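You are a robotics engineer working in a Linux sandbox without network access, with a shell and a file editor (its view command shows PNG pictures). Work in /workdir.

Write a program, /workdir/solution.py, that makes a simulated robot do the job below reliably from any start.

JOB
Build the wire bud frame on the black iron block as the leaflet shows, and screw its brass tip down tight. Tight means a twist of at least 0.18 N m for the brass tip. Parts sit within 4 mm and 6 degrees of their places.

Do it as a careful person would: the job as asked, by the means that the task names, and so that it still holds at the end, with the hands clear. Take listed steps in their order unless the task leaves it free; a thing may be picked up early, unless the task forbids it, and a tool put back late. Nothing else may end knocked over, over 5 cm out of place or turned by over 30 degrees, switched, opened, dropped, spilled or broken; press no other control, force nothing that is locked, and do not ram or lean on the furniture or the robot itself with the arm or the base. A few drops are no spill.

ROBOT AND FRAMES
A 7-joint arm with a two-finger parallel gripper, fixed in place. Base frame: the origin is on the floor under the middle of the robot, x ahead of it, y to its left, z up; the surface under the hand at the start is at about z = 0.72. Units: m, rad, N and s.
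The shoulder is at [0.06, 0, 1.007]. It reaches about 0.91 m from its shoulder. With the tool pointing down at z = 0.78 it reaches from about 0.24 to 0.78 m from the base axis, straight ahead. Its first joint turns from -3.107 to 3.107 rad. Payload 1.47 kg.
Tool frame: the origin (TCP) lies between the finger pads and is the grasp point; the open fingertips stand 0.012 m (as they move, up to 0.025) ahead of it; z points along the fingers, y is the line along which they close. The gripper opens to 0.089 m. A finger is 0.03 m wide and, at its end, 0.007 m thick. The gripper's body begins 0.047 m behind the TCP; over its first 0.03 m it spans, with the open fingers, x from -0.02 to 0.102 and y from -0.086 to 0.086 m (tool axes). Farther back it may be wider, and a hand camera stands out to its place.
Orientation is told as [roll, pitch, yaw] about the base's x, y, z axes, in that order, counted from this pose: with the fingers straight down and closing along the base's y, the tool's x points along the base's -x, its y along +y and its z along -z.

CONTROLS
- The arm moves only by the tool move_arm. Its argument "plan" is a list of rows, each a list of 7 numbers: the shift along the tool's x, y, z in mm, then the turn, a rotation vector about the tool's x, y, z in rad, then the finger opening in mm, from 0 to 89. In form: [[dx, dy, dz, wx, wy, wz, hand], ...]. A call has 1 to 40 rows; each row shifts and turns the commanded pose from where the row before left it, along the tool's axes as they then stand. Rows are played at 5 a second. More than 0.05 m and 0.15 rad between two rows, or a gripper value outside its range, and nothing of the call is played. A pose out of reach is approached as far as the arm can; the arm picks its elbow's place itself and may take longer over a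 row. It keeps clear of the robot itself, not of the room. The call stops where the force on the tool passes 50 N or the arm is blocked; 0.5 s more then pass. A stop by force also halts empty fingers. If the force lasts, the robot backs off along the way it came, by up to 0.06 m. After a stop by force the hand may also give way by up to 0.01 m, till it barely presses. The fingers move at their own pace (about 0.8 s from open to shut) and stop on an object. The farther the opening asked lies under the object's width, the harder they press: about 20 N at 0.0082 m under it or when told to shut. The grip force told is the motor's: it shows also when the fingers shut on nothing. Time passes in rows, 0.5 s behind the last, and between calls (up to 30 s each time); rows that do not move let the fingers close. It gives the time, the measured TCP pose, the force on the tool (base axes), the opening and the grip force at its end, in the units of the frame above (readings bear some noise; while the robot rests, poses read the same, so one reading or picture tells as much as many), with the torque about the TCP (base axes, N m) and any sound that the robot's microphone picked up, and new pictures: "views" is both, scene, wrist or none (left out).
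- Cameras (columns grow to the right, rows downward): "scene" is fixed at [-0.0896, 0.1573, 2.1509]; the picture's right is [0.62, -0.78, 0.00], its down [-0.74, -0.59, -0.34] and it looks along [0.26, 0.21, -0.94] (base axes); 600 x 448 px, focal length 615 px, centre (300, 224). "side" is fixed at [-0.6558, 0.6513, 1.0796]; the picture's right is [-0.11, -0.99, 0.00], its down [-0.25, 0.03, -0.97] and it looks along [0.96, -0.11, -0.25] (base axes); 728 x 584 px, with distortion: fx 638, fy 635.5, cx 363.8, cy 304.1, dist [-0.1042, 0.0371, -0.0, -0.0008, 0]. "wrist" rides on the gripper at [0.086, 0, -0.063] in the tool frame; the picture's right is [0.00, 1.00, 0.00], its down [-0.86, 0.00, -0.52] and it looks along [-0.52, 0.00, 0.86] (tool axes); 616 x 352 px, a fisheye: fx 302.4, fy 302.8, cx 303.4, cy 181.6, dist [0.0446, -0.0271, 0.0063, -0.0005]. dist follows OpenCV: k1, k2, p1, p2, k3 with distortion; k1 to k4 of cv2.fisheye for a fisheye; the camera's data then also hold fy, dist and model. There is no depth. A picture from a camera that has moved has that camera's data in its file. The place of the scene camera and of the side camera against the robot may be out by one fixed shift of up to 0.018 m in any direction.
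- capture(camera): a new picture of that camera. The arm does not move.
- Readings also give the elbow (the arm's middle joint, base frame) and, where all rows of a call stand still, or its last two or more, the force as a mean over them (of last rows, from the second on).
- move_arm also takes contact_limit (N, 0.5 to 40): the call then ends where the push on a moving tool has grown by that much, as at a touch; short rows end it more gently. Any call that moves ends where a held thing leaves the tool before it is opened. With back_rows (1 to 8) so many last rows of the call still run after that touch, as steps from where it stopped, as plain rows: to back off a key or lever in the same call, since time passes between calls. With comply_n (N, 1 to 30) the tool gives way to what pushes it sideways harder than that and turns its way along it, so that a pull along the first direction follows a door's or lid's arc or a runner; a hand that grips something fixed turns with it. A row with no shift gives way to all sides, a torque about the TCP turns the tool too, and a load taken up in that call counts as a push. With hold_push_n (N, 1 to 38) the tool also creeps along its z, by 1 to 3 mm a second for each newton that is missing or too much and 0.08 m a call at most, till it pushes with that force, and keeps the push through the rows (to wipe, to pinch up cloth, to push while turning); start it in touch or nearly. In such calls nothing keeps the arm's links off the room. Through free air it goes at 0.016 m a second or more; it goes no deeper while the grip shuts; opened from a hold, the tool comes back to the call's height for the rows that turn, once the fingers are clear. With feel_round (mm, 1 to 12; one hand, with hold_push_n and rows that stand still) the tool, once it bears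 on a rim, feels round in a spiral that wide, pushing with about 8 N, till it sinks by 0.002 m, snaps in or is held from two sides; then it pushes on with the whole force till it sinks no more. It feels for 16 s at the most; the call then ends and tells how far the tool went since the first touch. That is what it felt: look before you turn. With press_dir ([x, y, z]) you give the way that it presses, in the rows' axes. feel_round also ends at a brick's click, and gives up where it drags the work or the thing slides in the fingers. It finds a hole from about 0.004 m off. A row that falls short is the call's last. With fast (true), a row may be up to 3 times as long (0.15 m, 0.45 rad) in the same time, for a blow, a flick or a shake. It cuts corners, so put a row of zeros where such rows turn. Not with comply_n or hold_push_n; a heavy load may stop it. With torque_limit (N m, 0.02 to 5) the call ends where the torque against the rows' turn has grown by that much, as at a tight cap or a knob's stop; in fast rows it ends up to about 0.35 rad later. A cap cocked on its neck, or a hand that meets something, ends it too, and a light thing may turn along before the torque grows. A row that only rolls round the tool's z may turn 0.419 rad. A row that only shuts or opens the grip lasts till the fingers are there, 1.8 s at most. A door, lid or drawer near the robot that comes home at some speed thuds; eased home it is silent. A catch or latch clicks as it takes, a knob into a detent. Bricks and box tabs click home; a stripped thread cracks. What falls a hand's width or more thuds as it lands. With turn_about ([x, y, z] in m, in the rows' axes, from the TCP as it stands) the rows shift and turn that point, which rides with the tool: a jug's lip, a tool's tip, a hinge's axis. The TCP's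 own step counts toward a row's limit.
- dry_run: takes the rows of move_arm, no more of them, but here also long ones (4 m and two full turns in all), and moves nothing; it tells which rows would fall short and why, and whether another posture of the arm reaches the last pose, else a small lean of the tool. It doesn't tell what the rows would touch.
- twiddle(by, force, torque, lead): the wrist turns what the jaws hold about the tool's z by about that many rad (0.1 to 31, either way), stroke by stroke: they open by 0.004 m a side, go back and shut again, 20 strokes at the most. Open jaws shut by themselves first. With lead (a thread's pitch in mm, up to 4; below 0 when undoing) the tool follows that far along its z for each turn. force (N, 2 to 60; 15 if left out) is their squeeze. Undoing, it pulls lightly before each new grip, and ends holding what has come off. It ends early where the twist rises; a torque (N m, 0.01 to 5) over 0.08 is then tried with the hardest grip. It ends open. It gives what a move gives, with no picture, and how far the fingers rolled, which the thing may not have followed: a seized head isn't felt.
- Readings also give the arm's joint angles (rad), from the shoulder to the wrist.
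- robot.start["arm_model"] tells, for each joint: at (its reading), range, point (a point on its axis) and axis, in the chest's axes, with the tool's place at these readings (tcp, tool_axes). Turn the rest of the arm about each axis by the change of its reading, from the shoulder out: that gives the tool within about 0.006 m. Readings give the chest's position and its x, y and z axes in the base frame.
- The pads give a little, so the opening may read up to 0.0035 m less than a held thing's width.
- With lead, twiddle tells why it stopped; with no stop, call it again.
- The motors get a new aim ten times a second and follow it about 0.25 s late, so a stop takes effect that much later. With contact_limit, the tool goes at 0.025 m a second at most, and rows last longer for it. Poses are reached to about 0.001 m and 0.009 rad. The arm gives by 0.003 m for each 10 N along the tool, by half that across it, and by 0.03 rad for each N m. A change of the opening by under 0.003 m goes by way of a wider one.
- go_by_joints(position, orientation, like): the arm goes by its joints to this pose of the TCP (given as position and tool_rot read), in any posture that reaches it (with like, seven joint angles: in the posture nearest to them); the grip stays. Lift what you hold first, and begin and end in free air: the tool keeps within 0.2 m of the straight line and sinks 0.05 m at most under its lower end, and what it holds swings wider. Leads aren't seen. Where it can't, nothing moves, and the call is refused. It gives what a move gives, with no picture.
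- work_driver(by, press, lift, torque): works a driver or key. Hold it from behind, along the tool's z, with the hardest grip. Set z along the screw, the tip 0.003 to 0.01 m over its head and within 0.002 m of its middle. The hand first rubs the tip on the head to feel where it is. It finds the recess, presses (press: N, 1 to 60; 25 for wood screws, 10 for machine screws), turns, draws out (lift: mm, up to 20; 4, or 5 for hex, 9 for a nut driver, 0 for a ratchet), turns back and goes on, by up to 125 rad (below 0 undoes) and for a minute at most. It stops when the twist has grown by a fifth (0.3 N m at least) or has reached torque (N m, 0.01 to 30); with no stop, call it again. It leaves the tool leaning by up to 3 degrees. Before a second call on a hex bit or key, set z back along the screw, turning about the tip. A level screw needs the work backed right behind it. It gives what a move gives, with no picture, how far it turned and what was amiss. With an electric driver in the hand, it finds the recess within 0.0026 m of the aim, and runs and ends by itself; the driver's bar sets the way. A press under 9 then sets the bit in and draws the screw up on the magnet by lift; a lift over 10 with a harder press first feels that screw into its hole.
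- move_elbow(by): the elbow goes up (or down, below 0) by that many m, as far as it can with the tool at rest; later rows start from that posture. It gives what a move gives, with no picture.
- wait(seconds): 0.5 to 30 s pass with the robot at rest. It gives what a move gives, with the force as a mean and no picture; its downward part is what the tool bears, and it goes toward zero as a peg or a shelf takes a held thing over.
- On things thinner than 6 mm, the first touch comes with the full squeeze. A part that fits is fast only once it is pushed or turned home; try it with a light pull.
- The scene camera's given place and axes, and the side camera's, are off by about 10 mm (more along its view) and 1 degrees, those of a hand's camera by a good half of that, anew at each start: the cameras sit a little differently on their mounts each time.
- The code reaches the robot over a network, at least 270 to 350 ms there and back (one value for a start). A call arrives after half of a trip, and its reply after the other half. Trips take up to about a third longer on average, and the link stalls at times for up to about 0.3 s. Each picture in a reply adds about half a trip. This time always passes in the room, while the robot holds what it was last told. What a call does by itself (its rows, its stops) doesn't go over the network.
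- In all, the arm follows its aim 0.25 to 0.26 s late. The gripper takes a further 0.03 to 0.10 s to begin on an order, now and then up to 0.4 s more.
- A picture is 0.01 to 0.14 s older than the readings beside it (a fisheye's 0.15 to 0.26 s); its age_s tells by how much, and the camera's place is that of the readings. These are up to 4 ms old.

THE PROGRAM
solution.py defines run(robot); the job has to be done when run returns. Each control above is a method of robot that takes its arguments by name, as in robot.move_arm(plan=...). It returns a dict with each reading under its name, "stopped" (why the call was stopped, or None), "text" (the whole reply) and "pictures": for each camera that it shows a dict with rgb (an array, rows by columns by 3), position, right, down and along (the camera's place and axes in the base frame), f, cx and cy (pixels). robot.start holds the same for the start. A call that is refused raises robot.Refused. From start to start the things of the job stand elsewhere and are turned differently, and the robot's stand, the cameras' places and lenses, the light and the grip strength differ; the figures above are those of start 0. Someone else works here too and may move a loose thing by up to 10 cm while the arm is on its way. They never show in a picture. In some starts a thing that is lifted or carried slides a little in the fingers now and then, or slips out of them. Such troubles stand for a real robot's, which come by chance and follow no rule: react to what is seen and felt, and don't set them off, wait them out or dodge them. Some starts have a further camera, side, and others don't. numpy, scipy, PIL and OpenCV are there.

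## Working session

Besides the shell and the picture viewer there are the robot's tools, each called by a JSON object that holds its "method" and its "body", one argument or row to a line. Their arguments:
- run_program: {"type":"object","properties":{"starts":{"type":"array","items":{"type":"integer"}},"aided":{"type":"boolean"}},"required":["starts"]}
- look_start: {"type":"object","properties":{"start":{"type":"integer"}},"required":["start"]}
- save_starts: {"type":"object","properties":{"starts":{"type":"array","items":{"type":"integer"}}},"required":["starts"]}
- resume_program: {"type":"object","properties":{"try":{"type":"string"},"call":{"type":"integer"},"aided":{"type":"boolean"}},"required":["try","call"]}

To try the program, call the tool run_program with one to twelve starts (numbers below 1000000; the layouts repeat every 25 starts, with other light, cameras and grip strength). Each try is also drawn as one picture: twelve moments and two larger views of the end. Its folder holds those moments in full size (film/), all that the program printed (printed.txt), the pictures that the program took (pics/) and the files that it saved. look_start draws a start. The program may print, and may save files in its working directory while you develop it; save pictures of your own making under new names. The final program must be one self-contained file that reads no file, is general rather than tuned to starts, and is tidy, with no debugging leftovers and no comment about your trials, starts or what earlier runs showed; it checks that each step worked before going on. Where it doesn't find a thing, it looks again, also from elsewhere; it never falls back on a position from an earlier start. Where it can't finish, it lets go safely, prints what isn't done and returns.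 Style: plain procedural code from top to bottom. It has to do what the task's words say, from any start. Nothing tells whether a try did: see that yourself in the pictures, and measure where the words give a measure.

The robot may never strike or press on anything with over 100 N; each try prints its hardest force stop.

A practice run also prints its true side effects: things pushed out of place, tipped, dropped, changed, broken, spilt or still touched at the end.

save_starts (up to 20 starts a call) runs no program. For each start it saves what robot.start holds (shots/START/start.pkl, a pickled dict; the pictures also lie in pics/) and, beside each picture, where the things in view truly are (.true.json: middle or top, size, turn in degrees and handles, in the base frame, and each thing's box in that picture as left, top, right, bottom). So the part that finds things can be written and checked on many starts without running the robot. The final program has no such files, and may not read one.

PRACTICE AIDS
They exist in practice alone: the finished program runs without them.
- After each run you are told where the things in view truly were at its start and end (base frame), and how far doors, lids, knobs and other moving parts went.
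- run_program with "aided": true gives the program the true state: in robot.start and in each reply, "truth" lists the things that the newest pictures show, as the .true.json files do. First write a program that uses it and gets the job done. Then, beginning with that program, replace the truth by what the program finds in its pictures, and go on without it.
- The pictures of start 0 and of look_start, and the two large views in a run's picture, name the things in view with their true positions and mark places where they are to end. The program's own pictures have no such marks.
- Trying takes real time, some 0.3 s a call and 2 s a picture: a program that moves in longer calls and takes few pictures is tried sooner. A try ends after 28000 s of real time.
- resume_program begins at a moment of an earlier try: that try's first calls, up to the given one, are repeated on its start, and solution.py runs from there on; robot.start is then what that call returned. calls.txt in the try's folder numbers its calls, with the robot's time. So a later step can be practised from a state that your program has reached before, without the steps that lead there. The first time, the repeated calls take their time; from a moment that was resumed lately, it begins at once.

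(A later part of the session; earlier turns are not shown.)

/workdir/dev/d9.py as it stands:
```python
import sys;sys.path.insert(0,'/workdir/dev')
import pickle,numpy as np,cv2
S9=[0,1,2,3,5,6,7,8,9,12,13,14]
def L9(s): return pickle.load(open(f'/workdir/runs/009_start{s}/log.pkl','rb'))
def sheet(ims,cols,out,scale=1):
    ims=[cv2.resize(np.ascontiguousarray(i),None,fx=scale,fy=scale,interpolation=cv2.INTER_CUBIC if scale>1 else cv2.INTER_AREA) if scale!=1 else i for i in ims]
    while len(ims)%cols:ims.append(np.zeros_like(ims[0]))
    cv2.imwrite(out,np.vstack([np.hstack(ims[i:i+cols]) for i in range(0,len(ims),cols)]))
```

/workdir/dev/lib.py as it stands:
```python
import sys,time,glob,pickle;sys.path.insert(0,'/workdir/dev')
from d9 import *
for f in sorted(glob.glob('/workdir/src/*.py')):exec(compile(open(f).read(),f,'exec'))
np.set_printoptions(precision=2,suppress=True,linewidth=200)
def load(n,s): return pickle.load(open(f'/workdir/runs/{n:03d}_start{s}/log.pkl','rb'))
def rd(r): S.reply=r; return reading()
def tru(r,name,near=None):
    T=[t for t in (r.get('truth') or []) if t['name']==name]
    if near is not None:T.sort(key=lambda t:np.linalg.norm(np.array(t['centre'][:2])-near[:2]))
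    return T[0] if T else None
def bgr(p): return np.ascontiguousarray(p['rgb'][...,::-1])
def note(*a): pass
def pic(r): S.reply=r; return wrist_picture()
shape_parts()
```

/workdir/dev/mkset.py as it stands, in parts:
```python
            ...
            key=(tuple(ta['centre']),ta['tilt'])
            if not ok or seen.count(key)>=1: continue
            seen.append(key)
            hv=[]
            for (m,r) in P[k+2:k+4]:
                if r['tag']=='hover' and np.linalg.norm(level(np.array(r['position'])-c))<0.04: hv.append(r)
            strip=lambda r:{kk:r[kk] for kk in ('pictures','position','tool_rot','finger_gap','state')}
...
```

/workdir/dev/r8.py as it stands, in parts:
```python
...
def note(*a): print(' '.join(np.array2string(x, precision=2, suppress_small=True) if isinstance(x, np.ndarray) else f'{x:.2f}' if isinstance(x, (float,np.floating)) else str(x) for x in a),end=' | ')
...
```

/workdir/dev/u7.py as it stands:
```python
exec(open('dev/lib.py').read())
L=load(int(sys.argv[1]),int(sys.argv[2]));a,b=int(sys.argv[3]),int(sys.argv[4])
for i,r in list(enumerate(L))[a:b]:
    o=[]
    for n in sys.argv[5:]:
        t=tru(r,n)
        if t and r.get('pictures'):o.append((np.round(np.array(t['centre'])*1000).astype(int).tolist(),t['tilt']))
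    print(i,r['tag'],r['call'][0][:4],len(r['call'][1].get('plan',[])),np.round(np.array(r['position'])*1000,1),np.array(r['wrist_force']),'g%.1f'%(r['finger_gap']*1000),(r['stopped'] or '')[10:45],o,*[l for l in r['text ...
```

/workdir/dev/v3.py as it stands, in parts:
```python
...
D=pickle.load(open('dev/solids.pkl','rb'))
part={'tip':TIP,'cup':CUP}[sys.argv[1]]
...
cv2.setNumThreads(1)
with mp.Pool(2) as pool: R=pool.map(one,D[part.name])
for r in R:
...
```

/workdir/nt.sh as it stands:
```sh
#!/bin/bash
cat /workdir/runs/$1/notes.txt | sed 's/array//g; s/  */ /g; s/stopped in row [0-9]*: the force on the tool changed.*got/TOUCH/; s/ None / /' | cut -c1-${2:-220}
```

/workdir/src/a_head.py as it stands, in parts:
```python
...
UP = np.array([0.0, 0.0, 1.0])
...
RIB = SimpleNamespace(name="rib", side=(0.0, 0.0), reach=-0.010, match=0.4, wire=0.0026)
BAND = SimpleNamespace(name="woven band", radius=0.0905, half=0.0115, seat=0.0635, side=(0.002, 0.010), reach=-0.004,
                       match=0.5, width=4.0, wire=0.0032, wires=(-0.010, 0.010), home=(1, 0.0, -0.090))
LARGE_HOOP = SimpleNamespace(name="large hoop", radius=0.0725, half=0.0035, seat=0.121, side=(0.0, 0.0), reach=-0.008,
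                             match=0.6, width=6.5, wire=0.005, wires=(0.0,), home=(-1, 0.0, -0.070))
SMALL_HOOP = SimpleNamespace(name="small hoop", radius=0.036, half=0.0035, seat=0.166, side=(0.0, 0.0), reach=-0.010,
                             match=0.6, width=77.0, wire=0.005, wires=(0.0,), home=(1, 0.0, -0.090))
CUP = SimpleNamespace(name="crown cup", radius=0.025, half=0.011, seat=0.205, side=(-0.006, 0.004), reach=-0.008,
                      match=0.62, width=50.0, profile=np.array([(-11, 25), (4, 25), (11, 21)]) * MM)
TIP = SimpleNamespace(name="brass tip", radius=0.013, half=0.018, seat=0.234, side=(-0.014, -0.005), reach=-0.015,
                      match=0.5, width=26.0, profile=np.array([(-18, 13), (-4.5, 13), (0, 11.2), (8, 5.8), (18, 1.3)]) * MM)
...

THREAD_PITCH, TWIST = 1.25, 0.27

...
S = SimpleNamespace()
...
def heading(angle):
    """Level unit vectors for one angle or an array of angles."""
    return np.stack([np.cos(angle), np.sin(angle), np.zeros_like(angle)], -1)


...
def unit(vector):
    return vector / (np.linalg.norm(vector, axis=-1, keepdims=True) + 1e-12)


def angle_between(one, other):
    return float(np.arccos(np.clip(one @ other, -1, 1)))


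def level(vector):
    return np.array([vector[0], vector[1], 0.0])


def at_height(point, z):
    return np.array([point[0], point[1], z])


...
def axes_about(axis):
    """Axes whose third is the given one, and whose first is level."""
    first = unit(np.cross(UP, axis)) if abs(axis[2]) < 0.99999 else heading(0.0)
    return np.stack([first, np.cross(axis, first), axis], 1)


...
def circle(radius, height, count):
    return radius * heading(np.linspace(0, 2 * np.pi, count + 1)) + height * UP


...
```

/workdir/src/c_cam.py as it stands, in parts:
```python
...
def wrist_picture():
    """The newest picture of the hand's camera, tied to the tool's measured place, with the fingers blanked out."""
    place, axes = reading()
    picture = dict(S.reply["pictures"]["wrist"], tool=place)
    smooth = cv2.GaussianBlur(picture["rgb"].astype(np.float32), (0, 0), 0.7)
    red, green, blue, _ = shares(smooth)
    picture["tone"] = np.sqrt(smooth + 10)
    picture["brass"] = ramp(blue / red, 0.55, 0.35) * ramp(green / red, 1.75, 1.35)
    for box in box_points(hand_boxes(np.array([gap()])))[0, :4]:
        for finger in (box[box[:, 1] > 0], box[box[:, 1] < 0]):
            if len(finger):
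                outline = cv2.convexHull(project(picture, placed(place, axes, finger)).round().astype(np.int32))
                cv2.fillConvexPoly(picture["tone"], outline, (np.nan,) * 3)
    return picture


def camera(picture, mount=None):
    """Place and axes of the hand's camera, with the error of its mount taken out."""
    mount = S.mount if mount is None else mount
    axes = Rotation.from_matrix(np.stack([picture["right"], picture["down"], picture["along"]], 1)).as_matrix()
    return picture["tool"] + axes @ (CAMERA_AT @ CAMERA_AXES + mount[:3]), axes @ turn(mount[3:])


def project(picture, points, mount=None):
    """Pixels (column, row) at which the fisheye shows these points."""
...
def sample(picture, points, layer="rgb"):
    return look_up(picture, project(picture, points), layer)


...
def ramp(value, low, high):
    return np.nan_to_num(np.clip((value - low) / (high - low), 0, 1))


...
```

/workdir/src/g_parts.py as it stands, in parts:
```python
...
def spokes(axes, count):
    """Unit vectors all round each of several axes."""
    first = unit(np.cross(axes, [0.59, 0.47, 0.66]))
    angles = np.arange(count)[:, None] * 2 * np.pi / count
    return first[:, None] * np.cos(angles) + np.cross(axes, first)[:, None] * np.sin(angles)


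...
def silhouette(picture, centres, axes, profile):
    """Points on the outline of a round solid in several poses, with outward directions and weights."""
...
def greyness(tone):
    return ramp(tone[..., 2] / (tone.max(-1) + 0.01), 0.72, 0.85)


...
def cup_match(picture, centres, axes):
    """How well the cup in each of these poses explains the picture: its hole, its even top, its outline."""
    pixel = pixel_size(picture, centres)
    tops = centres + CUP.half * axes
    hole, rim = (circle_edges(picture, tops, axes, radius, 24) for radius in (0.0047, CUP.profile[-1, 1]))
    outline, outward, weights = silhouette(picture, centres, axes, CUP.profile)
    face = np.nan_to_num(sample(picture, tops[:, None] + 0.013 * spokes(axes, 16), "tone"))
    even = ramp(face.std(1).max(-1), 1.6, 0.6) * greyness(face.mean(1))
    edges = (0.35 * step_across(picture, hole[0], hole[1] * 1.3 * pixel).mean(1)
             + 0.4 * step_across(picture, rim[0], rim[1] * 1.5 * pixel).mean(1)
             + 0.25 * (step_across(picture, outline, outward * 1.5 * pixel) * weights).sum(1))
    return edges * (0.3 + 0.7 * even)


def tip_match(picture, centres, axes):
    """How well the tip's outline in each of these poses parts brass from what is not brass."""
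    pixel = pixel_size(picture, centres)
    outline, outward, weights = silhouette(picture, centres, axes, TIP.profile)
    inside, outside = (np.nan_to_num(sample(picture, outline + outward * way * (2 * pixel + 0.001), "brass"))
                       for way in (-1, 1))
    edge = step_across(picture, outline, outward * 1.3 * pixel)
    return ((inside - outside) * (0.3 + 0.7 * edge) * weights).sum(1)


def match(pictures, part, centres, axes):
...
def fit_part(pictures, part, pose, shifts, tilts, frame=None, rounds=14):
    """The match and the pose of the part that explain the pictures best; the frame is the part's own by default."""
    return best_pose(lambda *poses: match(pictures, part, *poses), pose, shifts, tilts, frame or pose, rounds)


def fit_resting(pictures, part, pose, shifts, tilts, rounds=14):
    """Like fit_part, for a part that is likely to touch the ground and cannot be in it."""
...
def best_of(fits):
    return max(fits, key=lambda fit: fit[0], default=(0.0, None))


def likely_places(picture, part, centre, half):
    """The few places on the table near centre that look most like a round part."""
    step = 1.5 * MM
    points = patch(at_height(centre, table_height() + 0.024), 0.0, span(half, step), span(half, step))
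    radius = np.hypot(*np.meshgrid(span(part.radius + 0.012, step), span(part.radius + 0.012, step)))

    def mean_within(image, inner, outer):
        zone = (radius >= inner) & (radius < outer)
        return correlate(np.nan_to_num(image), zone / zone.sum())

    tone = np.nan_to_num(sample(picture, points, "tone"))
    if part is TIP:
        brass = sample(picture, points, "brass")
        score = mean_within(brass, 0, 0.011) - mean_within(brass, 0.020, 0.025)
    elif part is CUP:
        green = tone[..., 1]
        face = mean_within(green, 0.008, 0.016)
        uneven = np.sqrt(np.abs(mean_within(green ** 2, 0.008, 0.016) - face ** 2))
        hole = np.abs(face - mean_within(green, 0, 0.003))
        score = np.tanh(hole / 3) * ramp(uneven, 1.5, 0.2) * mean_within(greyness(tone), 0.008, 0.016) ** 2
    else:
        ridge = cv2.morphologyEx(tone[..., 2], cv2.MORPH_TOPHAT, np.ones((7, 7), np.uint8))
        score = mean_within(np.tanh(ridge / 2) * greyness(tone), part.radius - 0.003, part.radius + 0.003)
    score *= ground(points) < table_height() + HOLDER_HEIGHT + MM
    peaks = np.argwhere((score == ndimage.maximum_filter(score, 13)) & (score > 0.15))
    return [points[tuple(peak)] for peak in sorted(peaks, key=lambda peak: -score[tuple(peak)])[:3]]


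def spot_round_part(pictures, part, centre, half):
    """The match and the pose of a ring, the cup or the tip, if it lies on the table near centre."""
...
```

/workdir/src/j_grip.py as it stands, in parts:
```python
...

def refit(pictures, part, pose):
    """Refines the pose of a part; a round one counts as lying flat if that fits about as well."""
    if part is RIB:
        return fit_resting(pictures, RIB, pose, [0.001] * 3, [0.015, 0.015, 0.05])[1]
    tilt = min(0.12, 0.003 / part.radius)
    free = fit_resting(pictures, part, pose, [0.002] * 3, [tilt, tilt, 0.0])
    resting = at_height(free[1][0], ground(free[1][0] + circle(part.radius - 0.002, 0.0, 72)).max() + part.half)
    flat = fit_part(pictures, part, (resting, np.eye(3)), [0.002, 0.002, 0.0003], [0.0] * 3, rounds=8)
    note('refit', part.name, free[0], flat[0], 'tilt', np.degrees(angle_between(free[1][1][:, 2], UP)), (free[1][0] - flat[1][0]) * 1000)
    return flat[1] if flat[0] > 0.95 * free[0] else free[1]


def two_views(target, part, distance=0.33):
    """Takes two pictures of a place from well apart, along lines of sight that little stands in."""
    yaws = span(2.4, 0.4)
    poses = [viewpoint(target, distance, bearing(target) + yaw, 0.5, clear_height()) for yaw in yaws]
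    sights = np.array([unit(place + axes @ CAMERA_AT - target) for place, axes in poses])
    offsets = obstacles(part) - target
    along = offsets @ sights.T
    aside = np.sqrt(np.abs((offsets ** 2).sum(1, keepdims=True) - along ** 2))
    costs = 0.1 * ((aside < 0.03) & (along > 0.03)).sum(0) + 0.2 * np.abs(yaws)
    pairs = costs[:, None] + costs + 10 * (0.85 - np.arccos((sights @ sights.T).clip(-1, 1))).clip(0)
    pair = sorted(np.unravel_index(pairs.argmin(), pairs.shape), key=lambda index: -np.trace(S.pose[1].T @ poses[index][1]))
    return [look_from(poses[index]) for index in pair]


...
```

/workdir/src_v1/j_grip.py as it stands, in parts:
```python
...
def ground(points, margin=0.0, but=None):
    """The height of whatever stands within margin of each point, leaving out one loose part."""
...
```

```bash
cd /workdir && python3 - <<'EOF'
import re
p='src/c_cam.py';s=open(p).read()
s=s.replace('''    picture["brass"] = ramp(blue / red, 0.55, 0.35) * ramp(green / red, 1.75, 1.35)
''','''    yellow = ((1 - blue / red).clip(0) * ramp(green / red, 1.75, 1.35)).astype(np.float32)
    closed = cv2.morphologyEx(yellow, cv2.MORPH_CLOSE, cv2.getStructuringElement(cv2.MORPH_ELLIPSE, (11, 11)))
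    picture["yellow"] = np.maximum(yellow, closed * ramp(smooth[..., 0], 150, 200))
''')
open(p,'w').write(s)
p='src/g_parts.py';s=open(p).read()
s=s.replace('''sample(picture, outline + outward * way * (2 * pixel + 0.001), "brass"))''','''sample(picture, outline + outward * way * (1.5 * pixel + 0.0005), "yellow"))''')
s=s.replace('''    return ((inside - outside) * (0.3 + 0.7 * edge) * weights).sum(1)''','''    return (ramp(inside, 0.4, 0.6) * np.tanh((inside - outside) / 0.2) * (0.3 + 0.7 * edge) * weights).sum(1)''')
s=s.replace('''brass = sample(picture, points, "brass")''','''brass = ramp(sample(picture, points, "yellow"), 0.47, 0.67)''')
s=s.replace('''    face = np.nan_to_num(sample(picture, tops[:, None] + 0.013 * spokes(axes, 16), "tone"))
    even = ramp(face.std(1).max(-1), 1.6, 0.6) * greyness(face.mean(1))
''','''    inner, outer = (np.nan_to_num(sample(picture, tops[:, None] + radius * spokes(axes, 16), "tone"))
                    for radius in (0.010, 0.016))
    uneven = np.minimum(outer.std(1), 0.5 + 1.5 * np.abs(outer - inner).mean(1))
    even = ramp(uneven.max(-1), 1.6, 0.6) * greyness(outer.mean(1))
''')
open(p,'w').write(s)
p='dev/mkset.py';s=open(p).read()
s=s.replace("            if not ok or seen.count(key)>=1: continue\n            seen.append(key)\n","")
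s=s.replace("            strip=","            if not ok or not hv and name=='crown cup' or (key,len(hv)) in seen: continue\n            seen.append((key,len(hv)))\n            strip=")
s=s.replace("if r['tag']=='hover' and np","if r['tag']=='hover' and len(hv)==[mm for mm,_ in P[k+2:k+4]].index(m) and np")
open(p,'w').write(s)
p='dev/v3.py';s=open(p).read()
s=s.replace("R=pool.map(one,D[part.name])","R=pool.map(one,[x for k,x in enumerate(D[part.name]) if part is CUP or (x['truth']['tilt']>10 and (x['hover'] or '112' in x['id'] or '106' in x['id'])) or (x['hover'] and k%3==0)],1)")
open(p,'w').write(s)
EOF
python3 dev/mkset.py; time python3 dev/v3.py tip; time python3 dev/v3.py cup
```

```text
{'brass tip': (96, 21, 140), 'crown cup': (19, 0, 38)}
019_start6:238 89 sc 0.82 e 1.7 t -6 | e 2.4 t -4 [0.8, 0.8]
019_start6:253 108 sc 0.64 e 1.0 t 1 | e 1.1 t 6 [0.7, 0.66]
019_start6:264 108 sc 0.64 e 1.4 t 1 | e 0.8 t 3 [0.58, 0.59]
019_start6:278 108 sc 0.68 e 0.7 t 6 | e 1.1 t 5 [0.68, 0.61]
019_start6:289 108 sc 0.64 e 1.0 t 5 | e 0.9 t 3 [0.63, 0.52]
019_start6:303 89 sc 0.66 e 1.0 t 1 | e 0.9 t 1 [0.7, 0.59]
022_start10:145 0 sc 0.63 e 1.5 t 0 | e 0.5 t 0 [0.59, 0.66]
023_start8:216 0 sc 0.64 e 0.2 t 0 | e 0.5 t 0 [0.62, 0.58]
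025_start106:142 89 sc 0.85 e 1.9 t -8 | e 1.9 t -8 []
025_start106:255 89 sc 0.85 e 1.9 t -8 | e 1.8 t -8 [0.82, 0.73]
025_start106:270 108 sc 0.57 e 2.4 t 8 | e 2.4 t 8 []
025_start106:301 108 sc 0.60 e 2.1 t 6 | e 1.9 t 2 [0.62, 0.64]
025_start106:315 108 sc 0.62 e 1.7 t 2 | e 1.5 t 4 [0.58, 0.56]
025_start106:331 89 sc 0.64 e 1.6 t 0 | e 0.8 t -3 [0.68, 0.66]
025_start112:245 122 sc 0.88 e 4.3 t -14 | e 1.6 t -1 [0.79, 0.76]
025_start112:256 108 sc 0.86 e 1.2 t -0 | e 1.2 t -2 [0.82, 0.76]
025_start112:284 90 sc 0.63 e 2.8 t 25 | e 1.8 t 33 [0.48, 0.52]
025_start112:307 108 sc 0.58 e 3.1 t -12 | e 3.1 t -12 []
025_start115:268 108 sc 0.78 e 2.2 t -12 | e 1.6 t -10 [0.71, 0.67]
025_start115:281 108 sc 0.74 e 1.1 t 4 | e 0.7 t 4 [0.71, 0.7]
025_start115:295 90 sc 0.73 e 1.5 t -5 | e 1.4 t -2 [0.74, 0.69]
median [0.71 1.12 0.78 1.01 1.57] p90 [ 0.86  2.57 11.94  1.9   7.91] min score 0.5716805802098941
025_start102:225 0 sc 0.95 e 0.3 t 0 | e 1.0 t 0 [0.89, 0.39]
median [0.94 0.76 0.   0.9  0.  ] p90 [0.96 1.15 1.4  1.13 0.71] min score 0.8513736498751081
real	2m36.991s
user	4m48.523s
sys	0m1.134s

real	1m19.166s
user	2m21.180s
sys	0m0.997s
```

```bash
cd /workdir && cat > dev/v2.py <<'EOF'
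exec(open('dev/lib.py').read())
D=pickle.load(open('dev/solids.pkl','rb'))['brass tip']
ims=[]
for x in D:
    if x['id'] not in sys.argv[1:]: continue
    S.__dict__.update(x['pair'][0]['state']); c=np.array(x['truth']['centre'])
    ps=[pic(r) for r in x['pair']+x['hover']]
    sc,pose=spot_round_part(ps[:2],TIP,at_height(c,0.74)+[0.01,-0.008,0],0.063)
    pose=refit(ps,TIP,pose)
    tl=np.radians(x['truth']['tilt'])
    ax=np.array([axes_about(np.sin(tl)*heading(a)+np.cos(tl)*UP) for a in np.arange(0,6.3,0.05)])
    m=match(ps,TIP,np.tile(c,(len(ax),1)),ax); tp=(c,ax[m.argmax()])
    tf=fit_part(ps,TIP,tp,[0.001]*3,[0.03,0.03,0])
    print(x['id'],'fit',match(ps,TIP,pose[0][None],pose[1][None]),pose[1][:,2],(pose[0]-c)*1000,'true',m.max(),tf[0],(tf[1][0]-c)*1000,tf[1][1][:,2])
    for p in ps:
        u=project(p,c).astype(int); h=int(28*0.3/np.linalg.norm(camera(p)[0]-c)); k=300/(2*h)
        im=np.pad(bgr(p),((90,90),(90,90),(0,0)))[u[1]+90-h:u[1]+90+h,u[0]+90-h:u[0]+90+h]
        im=cv2.resize(np.clip(im*1.6,0,255).astype(np.uint8),(300,300),interpolation=cv2.INTER_CUBIC)
        for q,col in ((pose,(0,0,255)),(tf[1],(0,255,0))):
            o=silhouette(p,q[0][None],q[1][None,:,2],TIP.profile)[0][0]
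            for v in (project(p,o)-u+h+0.5)*k: cv2.circle(im,tuple(v.astype(int).tolist()),1,col,-1)
        ims.append(im)
sheet(ims,4,'/tmp/v1.png')
EOF
python3 dev/v2.py 025_start112:284 025_start115:268
```

```text
025_start112:284 fit [0.55] [-0.6  -0.58 -0.55] [ 0.64 -0.51 -1.53] true 0.5367824010998761 0.5782472748898242 [0.15 0.05 0.97] [-0.65 -0.75  0.06]
025_start115:268 fit [0.72] [-0.95  0.27 -0.13] [0.02 0.26 1.58] true 0.6884508179493638 0.7051326044211339 [-0.1   0.1   1.13] [-0.94  0.23 -0.26]
```

View /tmp/v1.png

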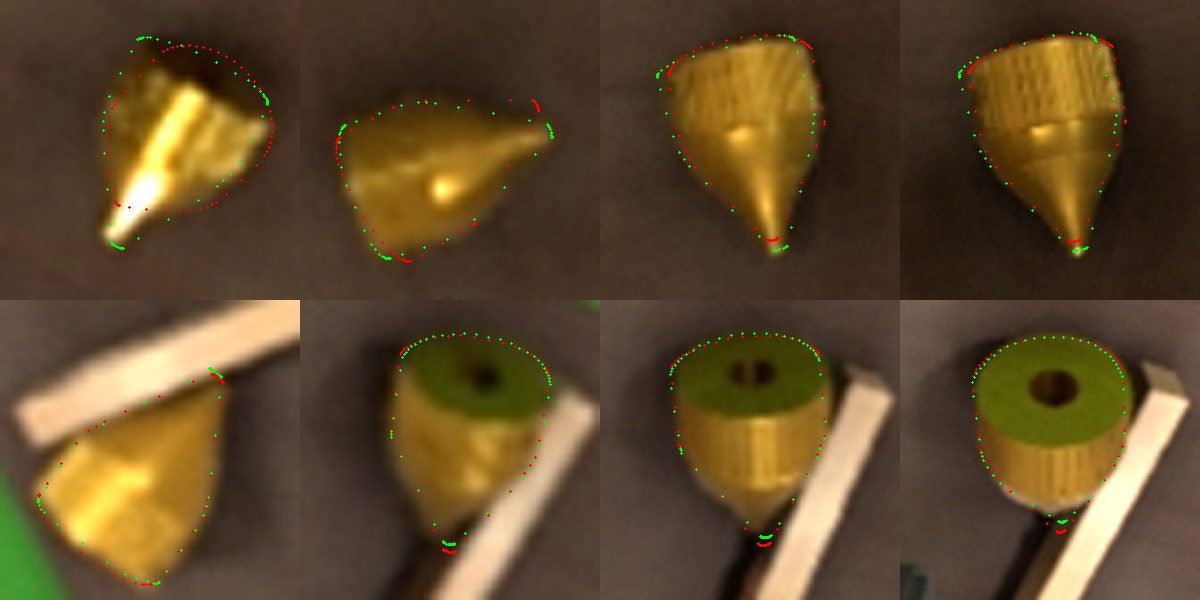

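```bash
cd /workdir && python3 - <<'EOF'
p='src/g_parts.py';s=open(p).read()
s=s.replace("(1.5 * pixel + 0.0005), \"yellow\"","(1.5 * pixel + 0.001), \"yellow\"")
s=s.replace("return edges * (0.3 + 0.7 * even)","return edges * (0.5 + 0.5 * even)")
open(p,'w').write(s)
p='src/j_grip.py';s=open(p).read()
a=s.index('def refit');b=s.index('def two_views')
s=s[:a]+'''def fit_on_level(pictures, part, pose, tilt, height):
    """The best fit of a round part that rests on level ground, with its axis so tilted and its middle so high."""
    axes = axes_about(np.cos(tilt) * UP + np.sin(tilt) * unit(level(pose[1][:, 2])))
    under = pose[0] + circle((part.radius - 0.002) * np.cos(tilt), 0.0, 72)
    centre = at_height(pose[0], ground(under).max() + height)
    return fit_part(pictures, part, (centre, axes), [0.002, 0.002, 0.0003], [0.0, 0.0, 0.06 * tilt],
                    (centre, np.eye(3)), rounds=8)


def refit(pictures, part, pose):
    """Refines the pose of a part; a round one counts as resting on level ground if that fits about as well."""
    if part is RIB:
        return fit_resting(pictures, RIB, pose, [0.001] * 3, [0.015, 0.015, 0.05])[1]
    tilt = min(0.12, 0.003 / part.radius)
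    free = fit_resting(pictures, part, pose, [0.002] * 3, [tilt, tilt, 0.0])
    rests = TIP_ON_ITS_SIDE if part is TIP and free[1][1][2, 2] < 0.5 else [(0.0, part.half)]
    flat = best_of(fit_on_level(pictures, part, free[1], *rest) for rest in rests)
    note('refit', part.name, free[0], flat[0], 'tilt', np.degrees(angle_between(free[1][1][:, 2], UP)), (free[1][0] - flat[1][0]) * 1000)
    return flat[1] if flat[0] > 0.95 * free[0] else free[1]


'''+s[b:]
open(p,'w').write(s)
p='src/a_head.py';s=open(p).read()
s=s.replace('''THREAD_PITCH, TWIST''','''# The tip lies on its knurl or on its cone: the tilt of its axis and the height of its middle.
TIP_ON_ITS_SIDE = [(np.pi / 2, 0.013), (1.885, 0.011)]

THREAD_PITCH, TWIST''')
open(p,'w').write(s)
EOF
(time python3 dev/v3.py tip) > /tmp/tip.txt 2>&1 &
cd /workdir; for s in 106 115; do echo == $s; ./nt.sh 025_start$s 130 | awk '/stereo brass tip/{c++} c>=2' | grep -v -e '\] plan' -e '\] stud' -e '\] hover' -e '\] refit'| head -50; done; wait; cat /tmp/tip.txt
```

```text
== 106
[257|765] stereo brass tip 0.869 [730.08 314.2 739.45] [729.99 313.75 733.79] [0.64 0.76 0.14]
[264|789] shut 25.600 [ 0. -0.4 0.1] [-0.76 0.84 2.72]
[265|792] setting brass tip 541.238 [517.88 399.88 983.45] roll 2.200
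[265|792] setting brass tip 2.290 [399.15 560.32 741.45] roll 2.377
[267|802] putdown 1.798 [ 1.79 -1.21 0.85]
[272|816] stereo brass tip 0.490 [400.94 559.1 739.45] [397.01 559.12 739.9 ] [-0.91 -0.26 -0.34]
[273|827] search brass tip 0.668 [397.21 558.81 740.32]
[275|838] stereo brass tip 0.470 [397.21 558.81 740.32] [397.74 562.79 738.58] [-0.94 -0.26 -0.23]
[276|851] search brass tip 0.467 [377.99 472.73 737.16]
[278|862] stereo brass tip 0.256 [377.99 472.73 737.16] [376.93 471.78 760.33] [0.89 0.37 0.27]
[279|871] search brass tip 0.628 [399.15 561.78 739.24]
[281|882] stereo brass tip 0.491 [399.15 561.78 739.24] [399.07 562.8 740.47] [-0.95 -0.19 -0.24]
[282|891] search brass tip 0.871 [396.31 556.93 740.84]
[284|903] stereo brass tip 0.492 [396.31 556.93 740.84] [398.68 562.66 740.07] [-0.94 -0.15 -0.29]
[285|912] search brass tip 0.732 [396.15 555.93 742.12]
[287|924] stereo brass tip 0.490 [396.15 555.93 742.12] [398.89 562.06 739.98] [-0.94 -0.17 -0.31]
[288|936] search brass tip 0.193 [391.65 497.97 748.75]
[289|946] search brass tip 0.396 [668.19 171.51 733.49]
[290|953] search brass tip 0.298 [601.97 240.4 758.29]
[291|958] search brass tip 0.462 [790.08 87.97 745.96]
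[293|969] stereo brass tip 0.264 [790.08 87.97 745.96] [762.51 56.79 739.22] [ 0.9 0.36 -0.23]
[294|983] search brass tip 0.592 [1098.05 -9.26 739.87]
[296|995] stereo brass tip 0.000 [1098.05 -9.26 739.87] None
[297|998] search brass tip 0.000 None
[298|1004] search brass tip 0.701 [397.53 558.55 739.87]
[300|1015] stereo brass tip 0.482 [397.53 558.55 739.87] [398.37 562.95 740.06] [-0.94 -0.12 -0.31]
[301|1026] search brass tip 0.546 [406.46 559.1 745.4 ]
[303|1037] stereo brass tip 0.552 [406.46 559.1 745.4 ] [397.42 558.84 739.91] [-0.9 -0.25 -0.35]
[309|1061] shut 25.800 [ 0.9 -0.2 0.8] [-0.2 0.02 1.03]
[310|1065] setting brass tip 113.743 [517.88 399.88 983.45] roll 2.200
[310|1065] setting brass tip 0.398 [684.29 259.85 741.45] roll 0.129
[312|1072] putdown -1.096 [-1.74 -1.26 4.83]
[317|1085] stereo brass tip 0.733 [682.55 258.59 739.45] [676.83 255.5 739.11] [-0.83 -0.5 -0.24]
[325|1114] shut 25.600 [ 0.3 -0.6 0.2] [ 0.75 -0.05 1.01]
[326|1117] setting brass tip 116.589 [517.88 399.88 983.45] roll 2.200
[326|1117] setting brass tip 0.281 [684.29 259.85 741.45] roll 0.129
[328|1123] putdown -1.500 [-0.19 -1.18 1.07]
[333|1137] stereo brass tip 0.774 [684.1 258.68 739.45] [684.35 258.6 741.63] [-0.86 -0.51 0.07]
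[340|1159] shut 25.400 [0.2 0.7 0.1] [1.26 1.08 0.75]
[341|1163] setting brass tip 395.351 [517.88 399.88 983.45] roll 2.200
[341|1163] setting brass tip 5.197 [309.88 479.5 746.45] roll -0.043
[343|1176] putdown 1.205 [-1.01 -1.04 1.64]
[348|1191] stereo brass tip 0.771 [308.87 478.47 739.45] [307.32 478.27 747.29] [-0.08 -0.08 0.99]
[355|1213] shut 25.700 [-0.5 0.8 0.6] [-0.05 -1.33 0.08]
[356|1217] setting brass tip 5.809 [517.88 399.88 983.45] roll 2.200
[362|1230] feel 0.123 [0. 0. 0.12]
[366|1243] start [ 517.9 400.6 1000. ] True [0. 0. 0.]
[370|1312] twiddle ['chest axes: [[1.0, 0.0, 0.0], [0.0, 1.0, 0.0], [0.0, 0.0, 1.0]]', 'fingers rolled: 18.5', 'strokes: 7'] [518.
[371|1379] twiddle ['fingers rolled: 14.853', 'strokes: 7', 'stopped: the twist at the wrist rose to the torque asked for'] [517.9
[376|1392] onframe brass tip 0.761 [ 1.01 -0.07 -1.7 ] 3.204
== 115
[236|689] stereo brass tip 0.910 [ 91.57 -772.67 740.34] [ 92.24 -771.78 738.88] [0.01 0.09 1. ]
[243|716] stereo brass tip 0.866 [ 91.81 -772.97 740.34] [ 155.49 -809.7 737.91] [ 0.04 -0.01 1. ]
[250|741] shut 25.600 [-0.9 -0.2 0.4] [ 0.18 -0.16 1.21]
[251|747] setting brass tip 5.406 [ 487.36 -401.61 984.34] roll 2.200
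[251|747] setting brass tip 3.102 [ 243.21 -655.24 747.34] roll -0.273
[253|753] putdown 0.501 [-0.96 -0.62 -0.12]
[258|767] stereo brass tip 0.734 [ 242.25 -655.86 740.34] [ 242.97 -655.18 746.89] [0.04 0.03 1. ]
[266|792] shut 25.600 [-0.6 -0.3 0.8] [1.54 0.71 0.09]
[267|797] LOST brass tip stopped in row 18: the held thing left the tool; the command [0.3423, -0.5506, 1.036]
[270|806] stereo brass tip 0.881 [ 340.73 -551.08 740.34] [ 327.55 -661.09 740.26] [-0.95 0.32 -0.06]
[276|832] touch [-0.33 -0.77 -5.6 ] [-0.4 0.2 0. ]
[278|834] shut 25.600 [0.9 0.4 3.2] [ 1.17 -0.97 0.5 ]
[279|839] setting brass tip 340.474 [ 487.36 -401.61 984.34] roll 2.200
[279|839] setting brass tip 0.343 [ 400.49 -570.45 742.34] roll 0.247
[280|843] LOST brass tip stopped in row 14: the held thing left the tool; the command [0.4021, -0.5753, 0.7795]
[283|854] stereo brass tip 0.828 [ 397.81 -571.2 740.34] [ 394.62 -567.01 739.29] [-0.7 0.65 -0.3 ]
[289|879] shut 25.800 [-1.4 0. -0.6] [-0.31 0.31 -0.09]
[290|883] setting brass tip 326.261 [ 487.36 -401.61 984.34] roll 2.200
[290|883] setting brass tip 0.258 [ 400.49 -570.45 742.34] roll 0.247
[292|889] putdown -1.598 [ 1.19 1.9 -0.16]
[297|902] stereo brass tip 0.844 [ 401.68 -568.55 740.34] [ 402.03 -567.48 742.89] [-0.73 0.68 0.09]
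[304|927] shut 25.400 [-0.6 0.1 0.7] [0.13 1.31 0.65]
[305|931] setting brass tip 251.103 [ 487.36 -401.61 984.34] roll 2.200
[305|931] setting brass tip 4.505 [ 306.88 -494.7 747.34] roll 0.061
[307|942] putdown 1.200 [-0.69 0.65 0.77]
[312|956] stereo brass tip 0.696 [ 306.19 -494.05 740.34] [ 307.33 -495.82 748.53] [ 0.01 -0.09 1. ]
[319|982] shut 25.900 [0.5 0.3 0.1] [-0.57 -0.63 -0.19]
[320|986] setting brass tip 4.832 [ 487.36 -401.61 984.34] roll 2.200
[328|1006] feel 1.288 [0. 0. 1.29]
[332|1019] start [ 482.6 -402.4 1001.5] True [0. 0. 0.]
[336|1088] twiddle ['chest axes: [[1.0, 0.0, 0.0], [0.0, 1.0, 0.0], [0.0, 0.0, 1.0]]', 'fingers rolled: 18.5', 'strokes: 7'] [ 487
[337|1156] twiddle ['fingers rolled: 14.591', 'strokes: 7', 'stopped: the twist at the wrist rose to the torque asked for'] [ 487.
[342|1169] onframe brass tip 0.811 [-0.11 0.06 -0.33] 1.574
019_start6:238 89 sc 0.84 e 1.7 t 1 | e 1.7 t 1 [0.81, 0.82]
019_start6:253 108 sc 0.71 e 1.0 t 0 | e 1.2 t 0 [0.76, 0.72]
019_start6:264 108 sc 0.71 e 1.2 t 0 | e 0.9 t 0 [0.59, 0.6]
019_start6:278 108 sc 0.74 e 1.0 t 0 | e 1.2 t 0 [0.72, 0.64]
019_start6:289 108 sc 0.70 e 1.2 t 0 | e 1.1 t 0 [0.69, 0.53]
019_start6:303 89 sc 0.72 e 0.6 t 1 | e 0.7 t 1 [0.73, 0.62]
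025_start106:142 89 sc 0.87 e 1.6 t 1 | e 1.6 t 1 []
025_start106:255 89 sc 0.87 e 1.8 t 1 | e 1.3 t 1 [0.82, 0.81]
025_start106:270 108 sc 0.60 e 1.6 t 0 | e 1.6 t 0 []
025_start106:301 108 sc 0.63 e 1.5 t 0 | e 1.2 t 0 [0.67, 0.79]
025_start106:315 108 sc 0.71 e 1.4 t 0 | e 1.1 t 0 [0.64, 0.64]
025_start106:331 89 sc 0.72 e 0.8 t 1 | e 0.6 t 1 [0.8, 0.76]
025_start112:245 122 sc 0.91 e 1.7 t -14 | e 1.8 t -14 [0.79, 0.73]
025_start112:256 108 sc 0.87 e 1.0 t 0 | e 1.0 t 0 [0.83, 0.78]
025_start112:284 90 sc 0.67 e 2.7 t 18 | e 1.0 t 0 [0.69, 0.66]
025_start112:307 108 sc 0.59 e 3.4 t -18 | e 3.4 t -18 []
025_start115:268 108 sc 0.83 e 2.7 t -18 | e 2.2 t -18 [0.7, 0.7]
025_start115:281 108 sc 0.78 e 0.8 t 0 | e 0.4 t 0 [0.73, 0.71]
025_start115:295 90 sc 0.79 e 1.3 t 0 | e 0.9 t 0 [0.77, 0.76]
median [0.74 1.   0.   0.95 0.  ] p90 [0.87 1.77 8.44 1.66 1.11] min score 0.586823359761256

real	2m57.782s
user	5m24.177s
sys	0m1.448s
```

```bash
cd /workdir && for d in runs/02[235]_start*; do n=$(basename $d); ./nt.sh $n 120 | grep -e 'onframe' -e 'lowered' | grep -v brass | sed "s/^[^]]*\] //; s/woven band/B/; s/large hoop/L/; s/small hoop/S/; s/onframe/o/; s/lowered \([BLS]\) \[ *[^ ]* [^ ]* \([^]]*\)\] \([TF]\)[a-z]* .*/\1:\2\3/" | grep -v crown| tr '\n' '|' | sed "s/^/$n /"; echo; done | cut -c1-200
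```

```text
023_start11 B:1.35T|o B 0.584 [-0.35 0.6 0.43] 0.238|L:-0.99T|o L 0.708 [-1.5 -2.02 -1.11] 1.066|S:-1.75F|o S 0.696 [-0.49 -1.08 1.2 ] 1.415|

023_start14 B:0.32F|o B 0.471 [-1.28 1.23 -1.86] 1.562|L:-1.39F|o L 0.656 [-0.86 -1.24 1.28] 1.404|S:-0.12F|o S 0.672 [ 1.57 -2.2 -0.91] 2.848|
023_start18 B:23.82T|B:0.06F|o B 0.504 [-1.09 -2.01 -0.2 ] 0.930|L:-1.1 F|o L 0.679 [-0.28 -2.05 -1.06] 0.285|S:1.3 T|o S 0.702 [ 0.61 -2.12 -1.04] 1.945|
023_start2 B:0.24F|o B 0.524 [-2.56 1.9 -0.11] 0.889|L:4.48T|o L 0.669 [ 1.98 -1.76 0.23] 1.577|S:0.67F|o S 0.683 [ 2.76 -0.73 1.84] 1.848|
023_start21 B:3.19T|o B 0.502 [ 0.08 0.94 -0.01] 0.274|L:-0.93F|o L 0.699 [-2.45 -1.75 1.22] 1.671|S:-1.99F|o S 0.692 [ 0.46 -1.37 -0.6 ] 2.735|

023_start8 B:-1.72T|o B 0.517 [-1.44 0.16 -0.02] 0.461|L:-0.68F|o L 0.712 [-0.05 2.28 -0.87] 0.692|S:-0.74F|o S 0.687 [-2.56 0.12 1.14] 0.951|
025_start100 B:0.58F|o B 0.530 [-0.87 -2.74 -0.04] 0.708|L:-0.66F|o L 0.729 [-1.51 -2.1 -1.04] 0.335|S:3.08T|o S 0.729 [ 1.52 -2.71 -0.53] 3.718|
025_start101 B:1.08T|o B 0.490 [-1.34 -1.33 0.42] 1.254|L:-0.51F|o L 0.649 [-0.26 -1.46 0.03] 1.017|S:1.01T|o S 0.670 [ 1.25 -1.14 1.61] 4.547|
025_start102 B:1.16T|o B 0.513 [-1.72 -1.08 0.22] 0.296|L:0.76F|o L 0.650 [-1.78 -2.66 0.44] 1.809|S:-0.54T|o S 0.702 [-1.22 -1.82 1.61] 3.864|
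025_start106 B:0.51T|o B 0.522 [-1.37 -1.61 0.81] 0.393|L:0.75F|o L 0.698 [ 2.76 -0.34 -0.91] 1.056|S:0.32F|o S 0.723 [ 1.43 -2.1 -1.39] 6.400|o S 0.708 [ 1.56 -1.31 -1.11] 3.946|S:0.5 T|o S 0.733 [ 1
025_start108 B:0.56T|o B 0.504 [ 0.04 -0.83 0.28] 0.078|L:0.67F|o L 0.734 [-0.23 -1.95 -0.73] 0.626|S:1.69F|o S 0.692 [-0.4 -1.58 0.08] 5.096|
025_start111 B:0.6 F|o B 0.569 [-2.27 -0.67 0.19] 1.005|L:-1.23F|o L 0.718 [-0.51 -1.41 0.11] 0.881|S:0.66F|o S 0.723 [ 1.28 -1.2 -0.19] 6.062|o S 0.716 [ 1.8 -1.65 -1.88] 4.048|S:4.11T|o S 0.694 [-0.
025_start112 B:0.98F|o B 0.491 [-1.41 -1.62 -0.86] 1.556|L:0.19F|o L 0.695 [ 1.23 -2.86 0.63] 0.804|S:1.91T|o S 0.674 [ 0.26 -1.54 0.88] 2.765|
025_start113 B:-0.27F|o B 0.533 [-0.33 2.42 -0.44] 1.150|L:-0.17F|o L 0.695 [-1.48 1.24 0.78] 2.093|S:-0.57T|o S 0.733 [-0.68 -1.38 0.85] 6.055|o S 0.720 [-0.36 -0.35 -0.16] 3.342|S:0.27F|o S 0.750 [ 
025_start115 B:22.6 T|B:0.08F|o B 0.521 [-0.44 1.99 -0.77] 0.886|L:-1.07F|o L 0.680 [1.31 0.61 0.92] 0.789|S:-2.09F|o S 0.700 [ 0.72 1.18 -0.43] 0.200|
025_start116 B:2.13T|o B 0.489 [-0.65 -0.83 0.54] 0.680|L:0.24F|o L 0.693 [ 0.88 -1.76 -0.14] 0.671|S:1.48T|o S 0.697 [ 2.05 -2.21 -0.75] 5.721|o S 0.680 [ 2.47 -1.95 1.52] 5.558|S:-1.1 F|o S 0.554 [-
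```

```bash
cd /workdir && cat > dev/v4.py <<'EOF'
exec(open('dev/lib.py').read())
import re,os
for d in sorted(glob.glob('runs/02[235]_start*')):
    L=pickle.load(open(d+'/log.pkl','rb'))
    o=[]
    for l in open(d+'/notes.txt'):
        m=re.match(r'\[(\d+)\|\d+\] held small hoop (\S+) (\S+) moved \[(.*?)\] \[(.*?)\]',l)
        if m:
            r=L[int(m[1])-1];t=tru(r,'small twisted hoop'); 
            if not t: continue
            pl,ax=rd(r); c=ax.T@(np.array(t['centre'])-pl)*1000
            lean=np.degrees(np.arctan2(ax[2,0],-ax[2,2]))
            o.append(f"{m[2][:4]}/{m[3][:4]} d{float(m[5].split()[1]):.0f} T{t['tilt']} lean{lean:.0f} c{np.round(c).astype(int).tolist()}")
    print(d[5:],' | '.join(o))
EOF
python3 dev/v4.py
```

```text
022_start10 
022_start8 
022_start9 
023_start11 0.61/0.61 d-3 T0 lean28 c[-3, 0, 11] | 0.58/0.58 d4 T3 lean31 c[-4, 0, 11]
023_start13 
023_start14 0.59/0.59 d2 T0 lean29 c[-5, 0, 9] | 0.56/0.56 d-3 T1 lean27 c[-4, 0, 9]
023_start18 0.63/0.63 d0 T0 lean28 c[-5, 0, 9] | 0.64/0.64 d2 T0 lean28 c[-5, 0, 10]
023_start2 0.58/0.58 d1 T5 lean29 c[-5, 0, 6] | 0.58/0.58 d-5 T30 lean0 c[-5, 0, 6] | 0.64/0.64 d-6 T0 lean29 c[-5, 0, 9] | 0.64/0.60 d29 T6 lean34 c[-5, 0, 9]
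023_start21 0.63/0.63 d-11 T0 lean29 c[-4, 0, 7] | 0.59/0.58 d24 T11 lean40 c[-5, 0, 7]
023_start5 
023_start8 0.59/0.59 d-2 T0 lean29 c[-5, 0, 8] | 0.58/0.58 d-2 T2 lean31 c[-5, 0, 9]
025_start100 0.60/0.60 d-4 T0 lean29 c[-5, 0, 9] | 0.61/0.56 d35 T3 lean32 c[-5, 0, 9]
025_start101 0.60/0.60 d-0 T0 lean28 c[-4, 0, 10] | 0.61/0.61 d1 T0 lean29 c[-4, 0, 10]
025_start102 0.55/0.55 d2 T4 lean28 c[-6, 0, 7] | 0.57/0.57 d-5 T28 lean-0 c[-5, 0, 8] | 0.54/0.54 d2 T0 lean29 c[-5, 0, 9] | 0.52/0.52 d-3 T5 lean27 c[-5, 0, 8]
025_start106 0.61/0.61 d-2 T0 lean28 c[-4, 0, 8] | 0.59/0.59 d-0 T2 lean31 c[-5, 0, 8] | 0.63/0.63 d-7 T0 lean50 c[-7, -1, 8] | 0.58/0.58 d-1 T31 lean18 c[-6, 0, 8] | 0.64/0.64 d-2 T1 lean29 c[-5, 0, 11] | 0.62/0.62 d3 T2 lean30 c[-6, 0, 11]
025_start108 0.60/0.60 d-3 T0 lean28 c[-5, 0, 12] | 0.58/0.58 d-5 T2 lean31 c[-5, 1, 11]
025_start111 0.61/0.61 d-4 T0 lean28 c[-6, 0, 10] | 0.59/0.59 d-2 T4 lean32 c[-7, 0, 9] | 0.60/0.56 d28 T0 lean44 c[-7, 0, 9] | 0.56/0.56 d-11 T27 lean17 c[-7, 0, 9]
025_start112 0.66/0.66 d3 T2 lean29 c[-4, 0, 12] | 0.57/0.57 d-0 T7 lean26 c[-4, 0, 10]
025_start113 0.67/0.67 d-5 T0 lean29 c[-4, 0, 9] | 0.65/0.65 d3 T5 lean34 c[-5, 0, 9] | 0.68/0.68 d1 T0 lean39 c[-3, 0, 12] | 0.70/0.65 d22 T4 lean38 c[-2, 1, 12]
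025_start115 0.66/0.66 d2 T0 lean28 c[-8, 0, 9] | 0.69/0.69 d-6 T29 lean-0 c[-7, 0, 9] | 0.66/0.66 d-4 T0 lean29 c[-7, 0, 11] | 0.69/0.69 d31 T3 lean32 c[-7, -1, 11]
025_start116 0.60/0.60 d-4 T0 lean29 c[-4, 0, 9] | 0.57/0.57 d-6 T4 lean32 c[-5, 0, 10] | 0.58/0.58 d3 T0 lean39 c[-6, 0, 12] | 0.65/0.55 d31 T9 lean37 c[-6, 0, 12]
```

```bash
cd /workdir && for s in 102 115; do ./nt.sh 025_start$s 150 | grep -e 'small hoop' -e hinge | grep -v -e refit | head -22; done; python3 dev/u7.py 25 102 186 212 "small twisted hoop" | grep '\[(\[' | cut -c1-150
```

```text
[192|519] stereo small hoop 0.823 [632.74 349.37 739.77] [633.07 349.43 744.32] [0.03 0.02 1. ]
[192|519] plan small hoop 77.000 cost 0.505 0.116 gap [4.59] lean 0.500 0.500 roll 0.518
[196|530] hover small hoop 0.8461275 [632.81 349.04 743.51] [0. 0. 1.]
[196|530] plan small hoop 77.000 cost 0.272 0.116 gap [4.53] lean 0.500 0.500 roll 0.518
[197|534] hover small hoop 0.86225915 [632.59 349.11 743.51] [0. 0. 1.]
[197|534] plan small hoop 77.000 cost 0.272 0.116 gap [4.53] lean 0.500 0.500 roll 0.518
[201|546] held small hoop 0.559 0.559 moved [-0.52 0.15 -1.05] [-0.01 1.95 -0.01] 76.300
[201|546] setting small hoop 111.044 [661.42 -24.97 915.77] roll 2.123
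[201|546] setting small hoop 3.669 [632.74 349.37 743.27] roll 1.042
[202|552] held small hoop 0.574 0.574 moved [-0.05 0.28 1.14] [-0.07 -5.14 -0.03] 76.300
[203|558] hinge 0.458 [-2.06 -1.5 -0.66]
[204|561] hinged [-1.83 -2.25 0.85]
[209|575] stereo small hoop 0.817 [630.9 347.11 739.77] [630.19 349.97 744.11] [-0.02 0.02 1. ]
[209|575] plan small hoop 77.000 cost 0.856 0.116 gap [4.38] lean 0.500 0.500 roll -0.531
[211|583] hover small hoop 0.8356247 [630.38 349.7 743.34] [0. 0. 1.]
[211|583] plan small hoop 77.000 cost 0.276 0.116 gap [4.35] lean 0.500 0.500 roll -0.531
[212|588] hover small hoop 0.84784865 [630.41 349.33 743.31] [0. 0. 1.]
[212|588] plan small hoop 77.000 cost 0.275 0.116 gap [4.33] lean 0.500 0.500 roll -0.530
[216|600] held small hoop 0.546 0.546 moved [-0.54 0.57 1.39] [-0.11 1.63 -0.06] 76.700
[216|600] setting small hoop 9.575 [661.42 -24.97 915.77] roll 2.123
[217|607] held small hoop 0.525 0.525 moved [-0.81 0.03 -1.53] [ 0.03 -3.18 0.02] 76.500
[220|616] lowered small hoop [-1.07 -1.53 -0.54] True 76.500
[184|518] stereo small hoop 0.822 [ 753.18 -114.71 740.34] [ 752.85 -115.01 745.37] [-0.04 -0.01 1. ]
[184|518] plan small hoop 77.000 cost 0.491 0.116 gap [4.54] lean 0.500 0.500 roll 0.474
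[187|529] hover small hoop 0.87934464 [ 752.82 -115.32 744.15] [0. 0. 1.]
[187|529] plan small hoop 77.000 cost 0.259 0.116 gap [4.59] lean 0.500 0.500 roll 0.475
[188|533] hover small hoop 0.86678374 [ 752.77 -115.5 744.2 ] [0. 0. 1.]
[188|533] plan small hoop 77.000 cost 0.259 0.116 gap [4.65] lean 0.500 0.500 roll 0.475
[192|546] held small hoop 0.669 0.669 moved [ 1.4 0.36 -1.03] [0.14 2.46 0.08] 77.000
[192|546] setting small hoop 114.134 [ 487.36 -401.61 916.34] roll 1.978
[192|546] setting small hoop 3.656 [ 753.18 -114.71 743.84] roll 0.998
[193|552] held small hoop 0.693 0.693 moved [-1.28 -0.14 2.48] [-0.02 -5.58 -0.03] 77.000
[194|558] hinge 0.454 [0.02 0.09 1. ]
[195|561] hinged [-0.63 1.51 1.82]
[200|574] stereo small hoop 0.812 [ 752.55 -113.2 740.34] [ 753.36 -112.76 744.4 ] [ 0.02 -0.01 1. ]
[200|574] plan small hoop 77.000 cost 0.844 0.116 gap [4.37] lean 0.500 0.500 roll -0.576
[202|582] hover small hoop 0.8536499 [ 753.17 -112.77 743.89] [0. 0. 1.]
[202|582] plan small hoop 77.000 cost 0.289 0.116 gap [4.34] lean 0.500 0.500 roll -0.575
[203|587] hover small hoop 0.8815432 [ 753.05 -112.73 743.93] [0. 0. 1.]
[203|587] plan small hoop 77.000 cost 0.289 0.116 gap [4.37] lean 0.500 0.500 roll -0.575
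[207|600] held small hoop 0.663 0.663 moved [0.1 0.24 1.27] [ 0.17 -3.52 0.09] 77.000
[207|600] setting small hoop 5.589 [ 487.36 -401.61 916.34] roll 0.408
[208|604] held small hoop 0.697 0.696 moved [-2.45 0.47 13.06] [-0.22 31.25 -0.01] 77.000
[214|616] lowered small hoop [-0.1 0.74 -2.09] False 77.000
188 check move 24 [ 696.2   24.1 1048.4] [0.7 0.7 1. ] g18.9  [([633, 349, 744], 0)]
189 check move 17 [ 693.8  -74.9 1050.7] [-0.3 -0.6 -0.4] g18.9  [([633, 349, 744], 0)]
190 stereo move 11 [ 667.6  250.6 1017.3] [1.2 0.3 0.8] g10.0  [([633, 349, 744], 0)]
191 stereo move 21 [ 612.3  419.4 1017. ] [-0.6  0.4 -0.2] g10.0  [([633, 349, 744], 0)]
195 hover move 7 [630.6 348.3 884.1] [-0.7  0.  -0.6] g88.8  [([633, 349, 744], 0)]
196 hover move 5 [636.1 347.6 802.6] [-0.2 -0.4  0.1] g88.8  [([633, 349, 744], 0)]
199 shut move 3 [632.  350.1 755.8] [ 0.4 -0.5  0.8] g76.6  [([632, 350, 744], 0)]
200 carry move 18 [ 645.9  188.2 1040.2] [ 0.6 -0.4 -0.2] g76.3  [([645, 187, 1031], 4)]
201 bring move 15 [630.5 360.1 787.6] [-0.6 -0.4 -0.3] g76.3  [([631, 355, 780], 28)]
207 stereo move 6 [ 609.6  415.3 1016.3] [-0.7 -0.2  0. ] g9.5  [([631, 350, 744], 0)]
208 stereo move 21 [ 667.8  252.2 1019.4] [0.8 0.6 0.1] g9.5  [([631, 350, 744], 0)]
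210 hover move 7 [628.7 348.4 884.7] [-0.1 -0.4  0.2] g88.9  [([631, 350, 744], 0)]
211 hover move 6 [630.  348.9 805.2] [-0.1  0.2 -0.1] g88.9  [([631, 350, 744], 0)]
```

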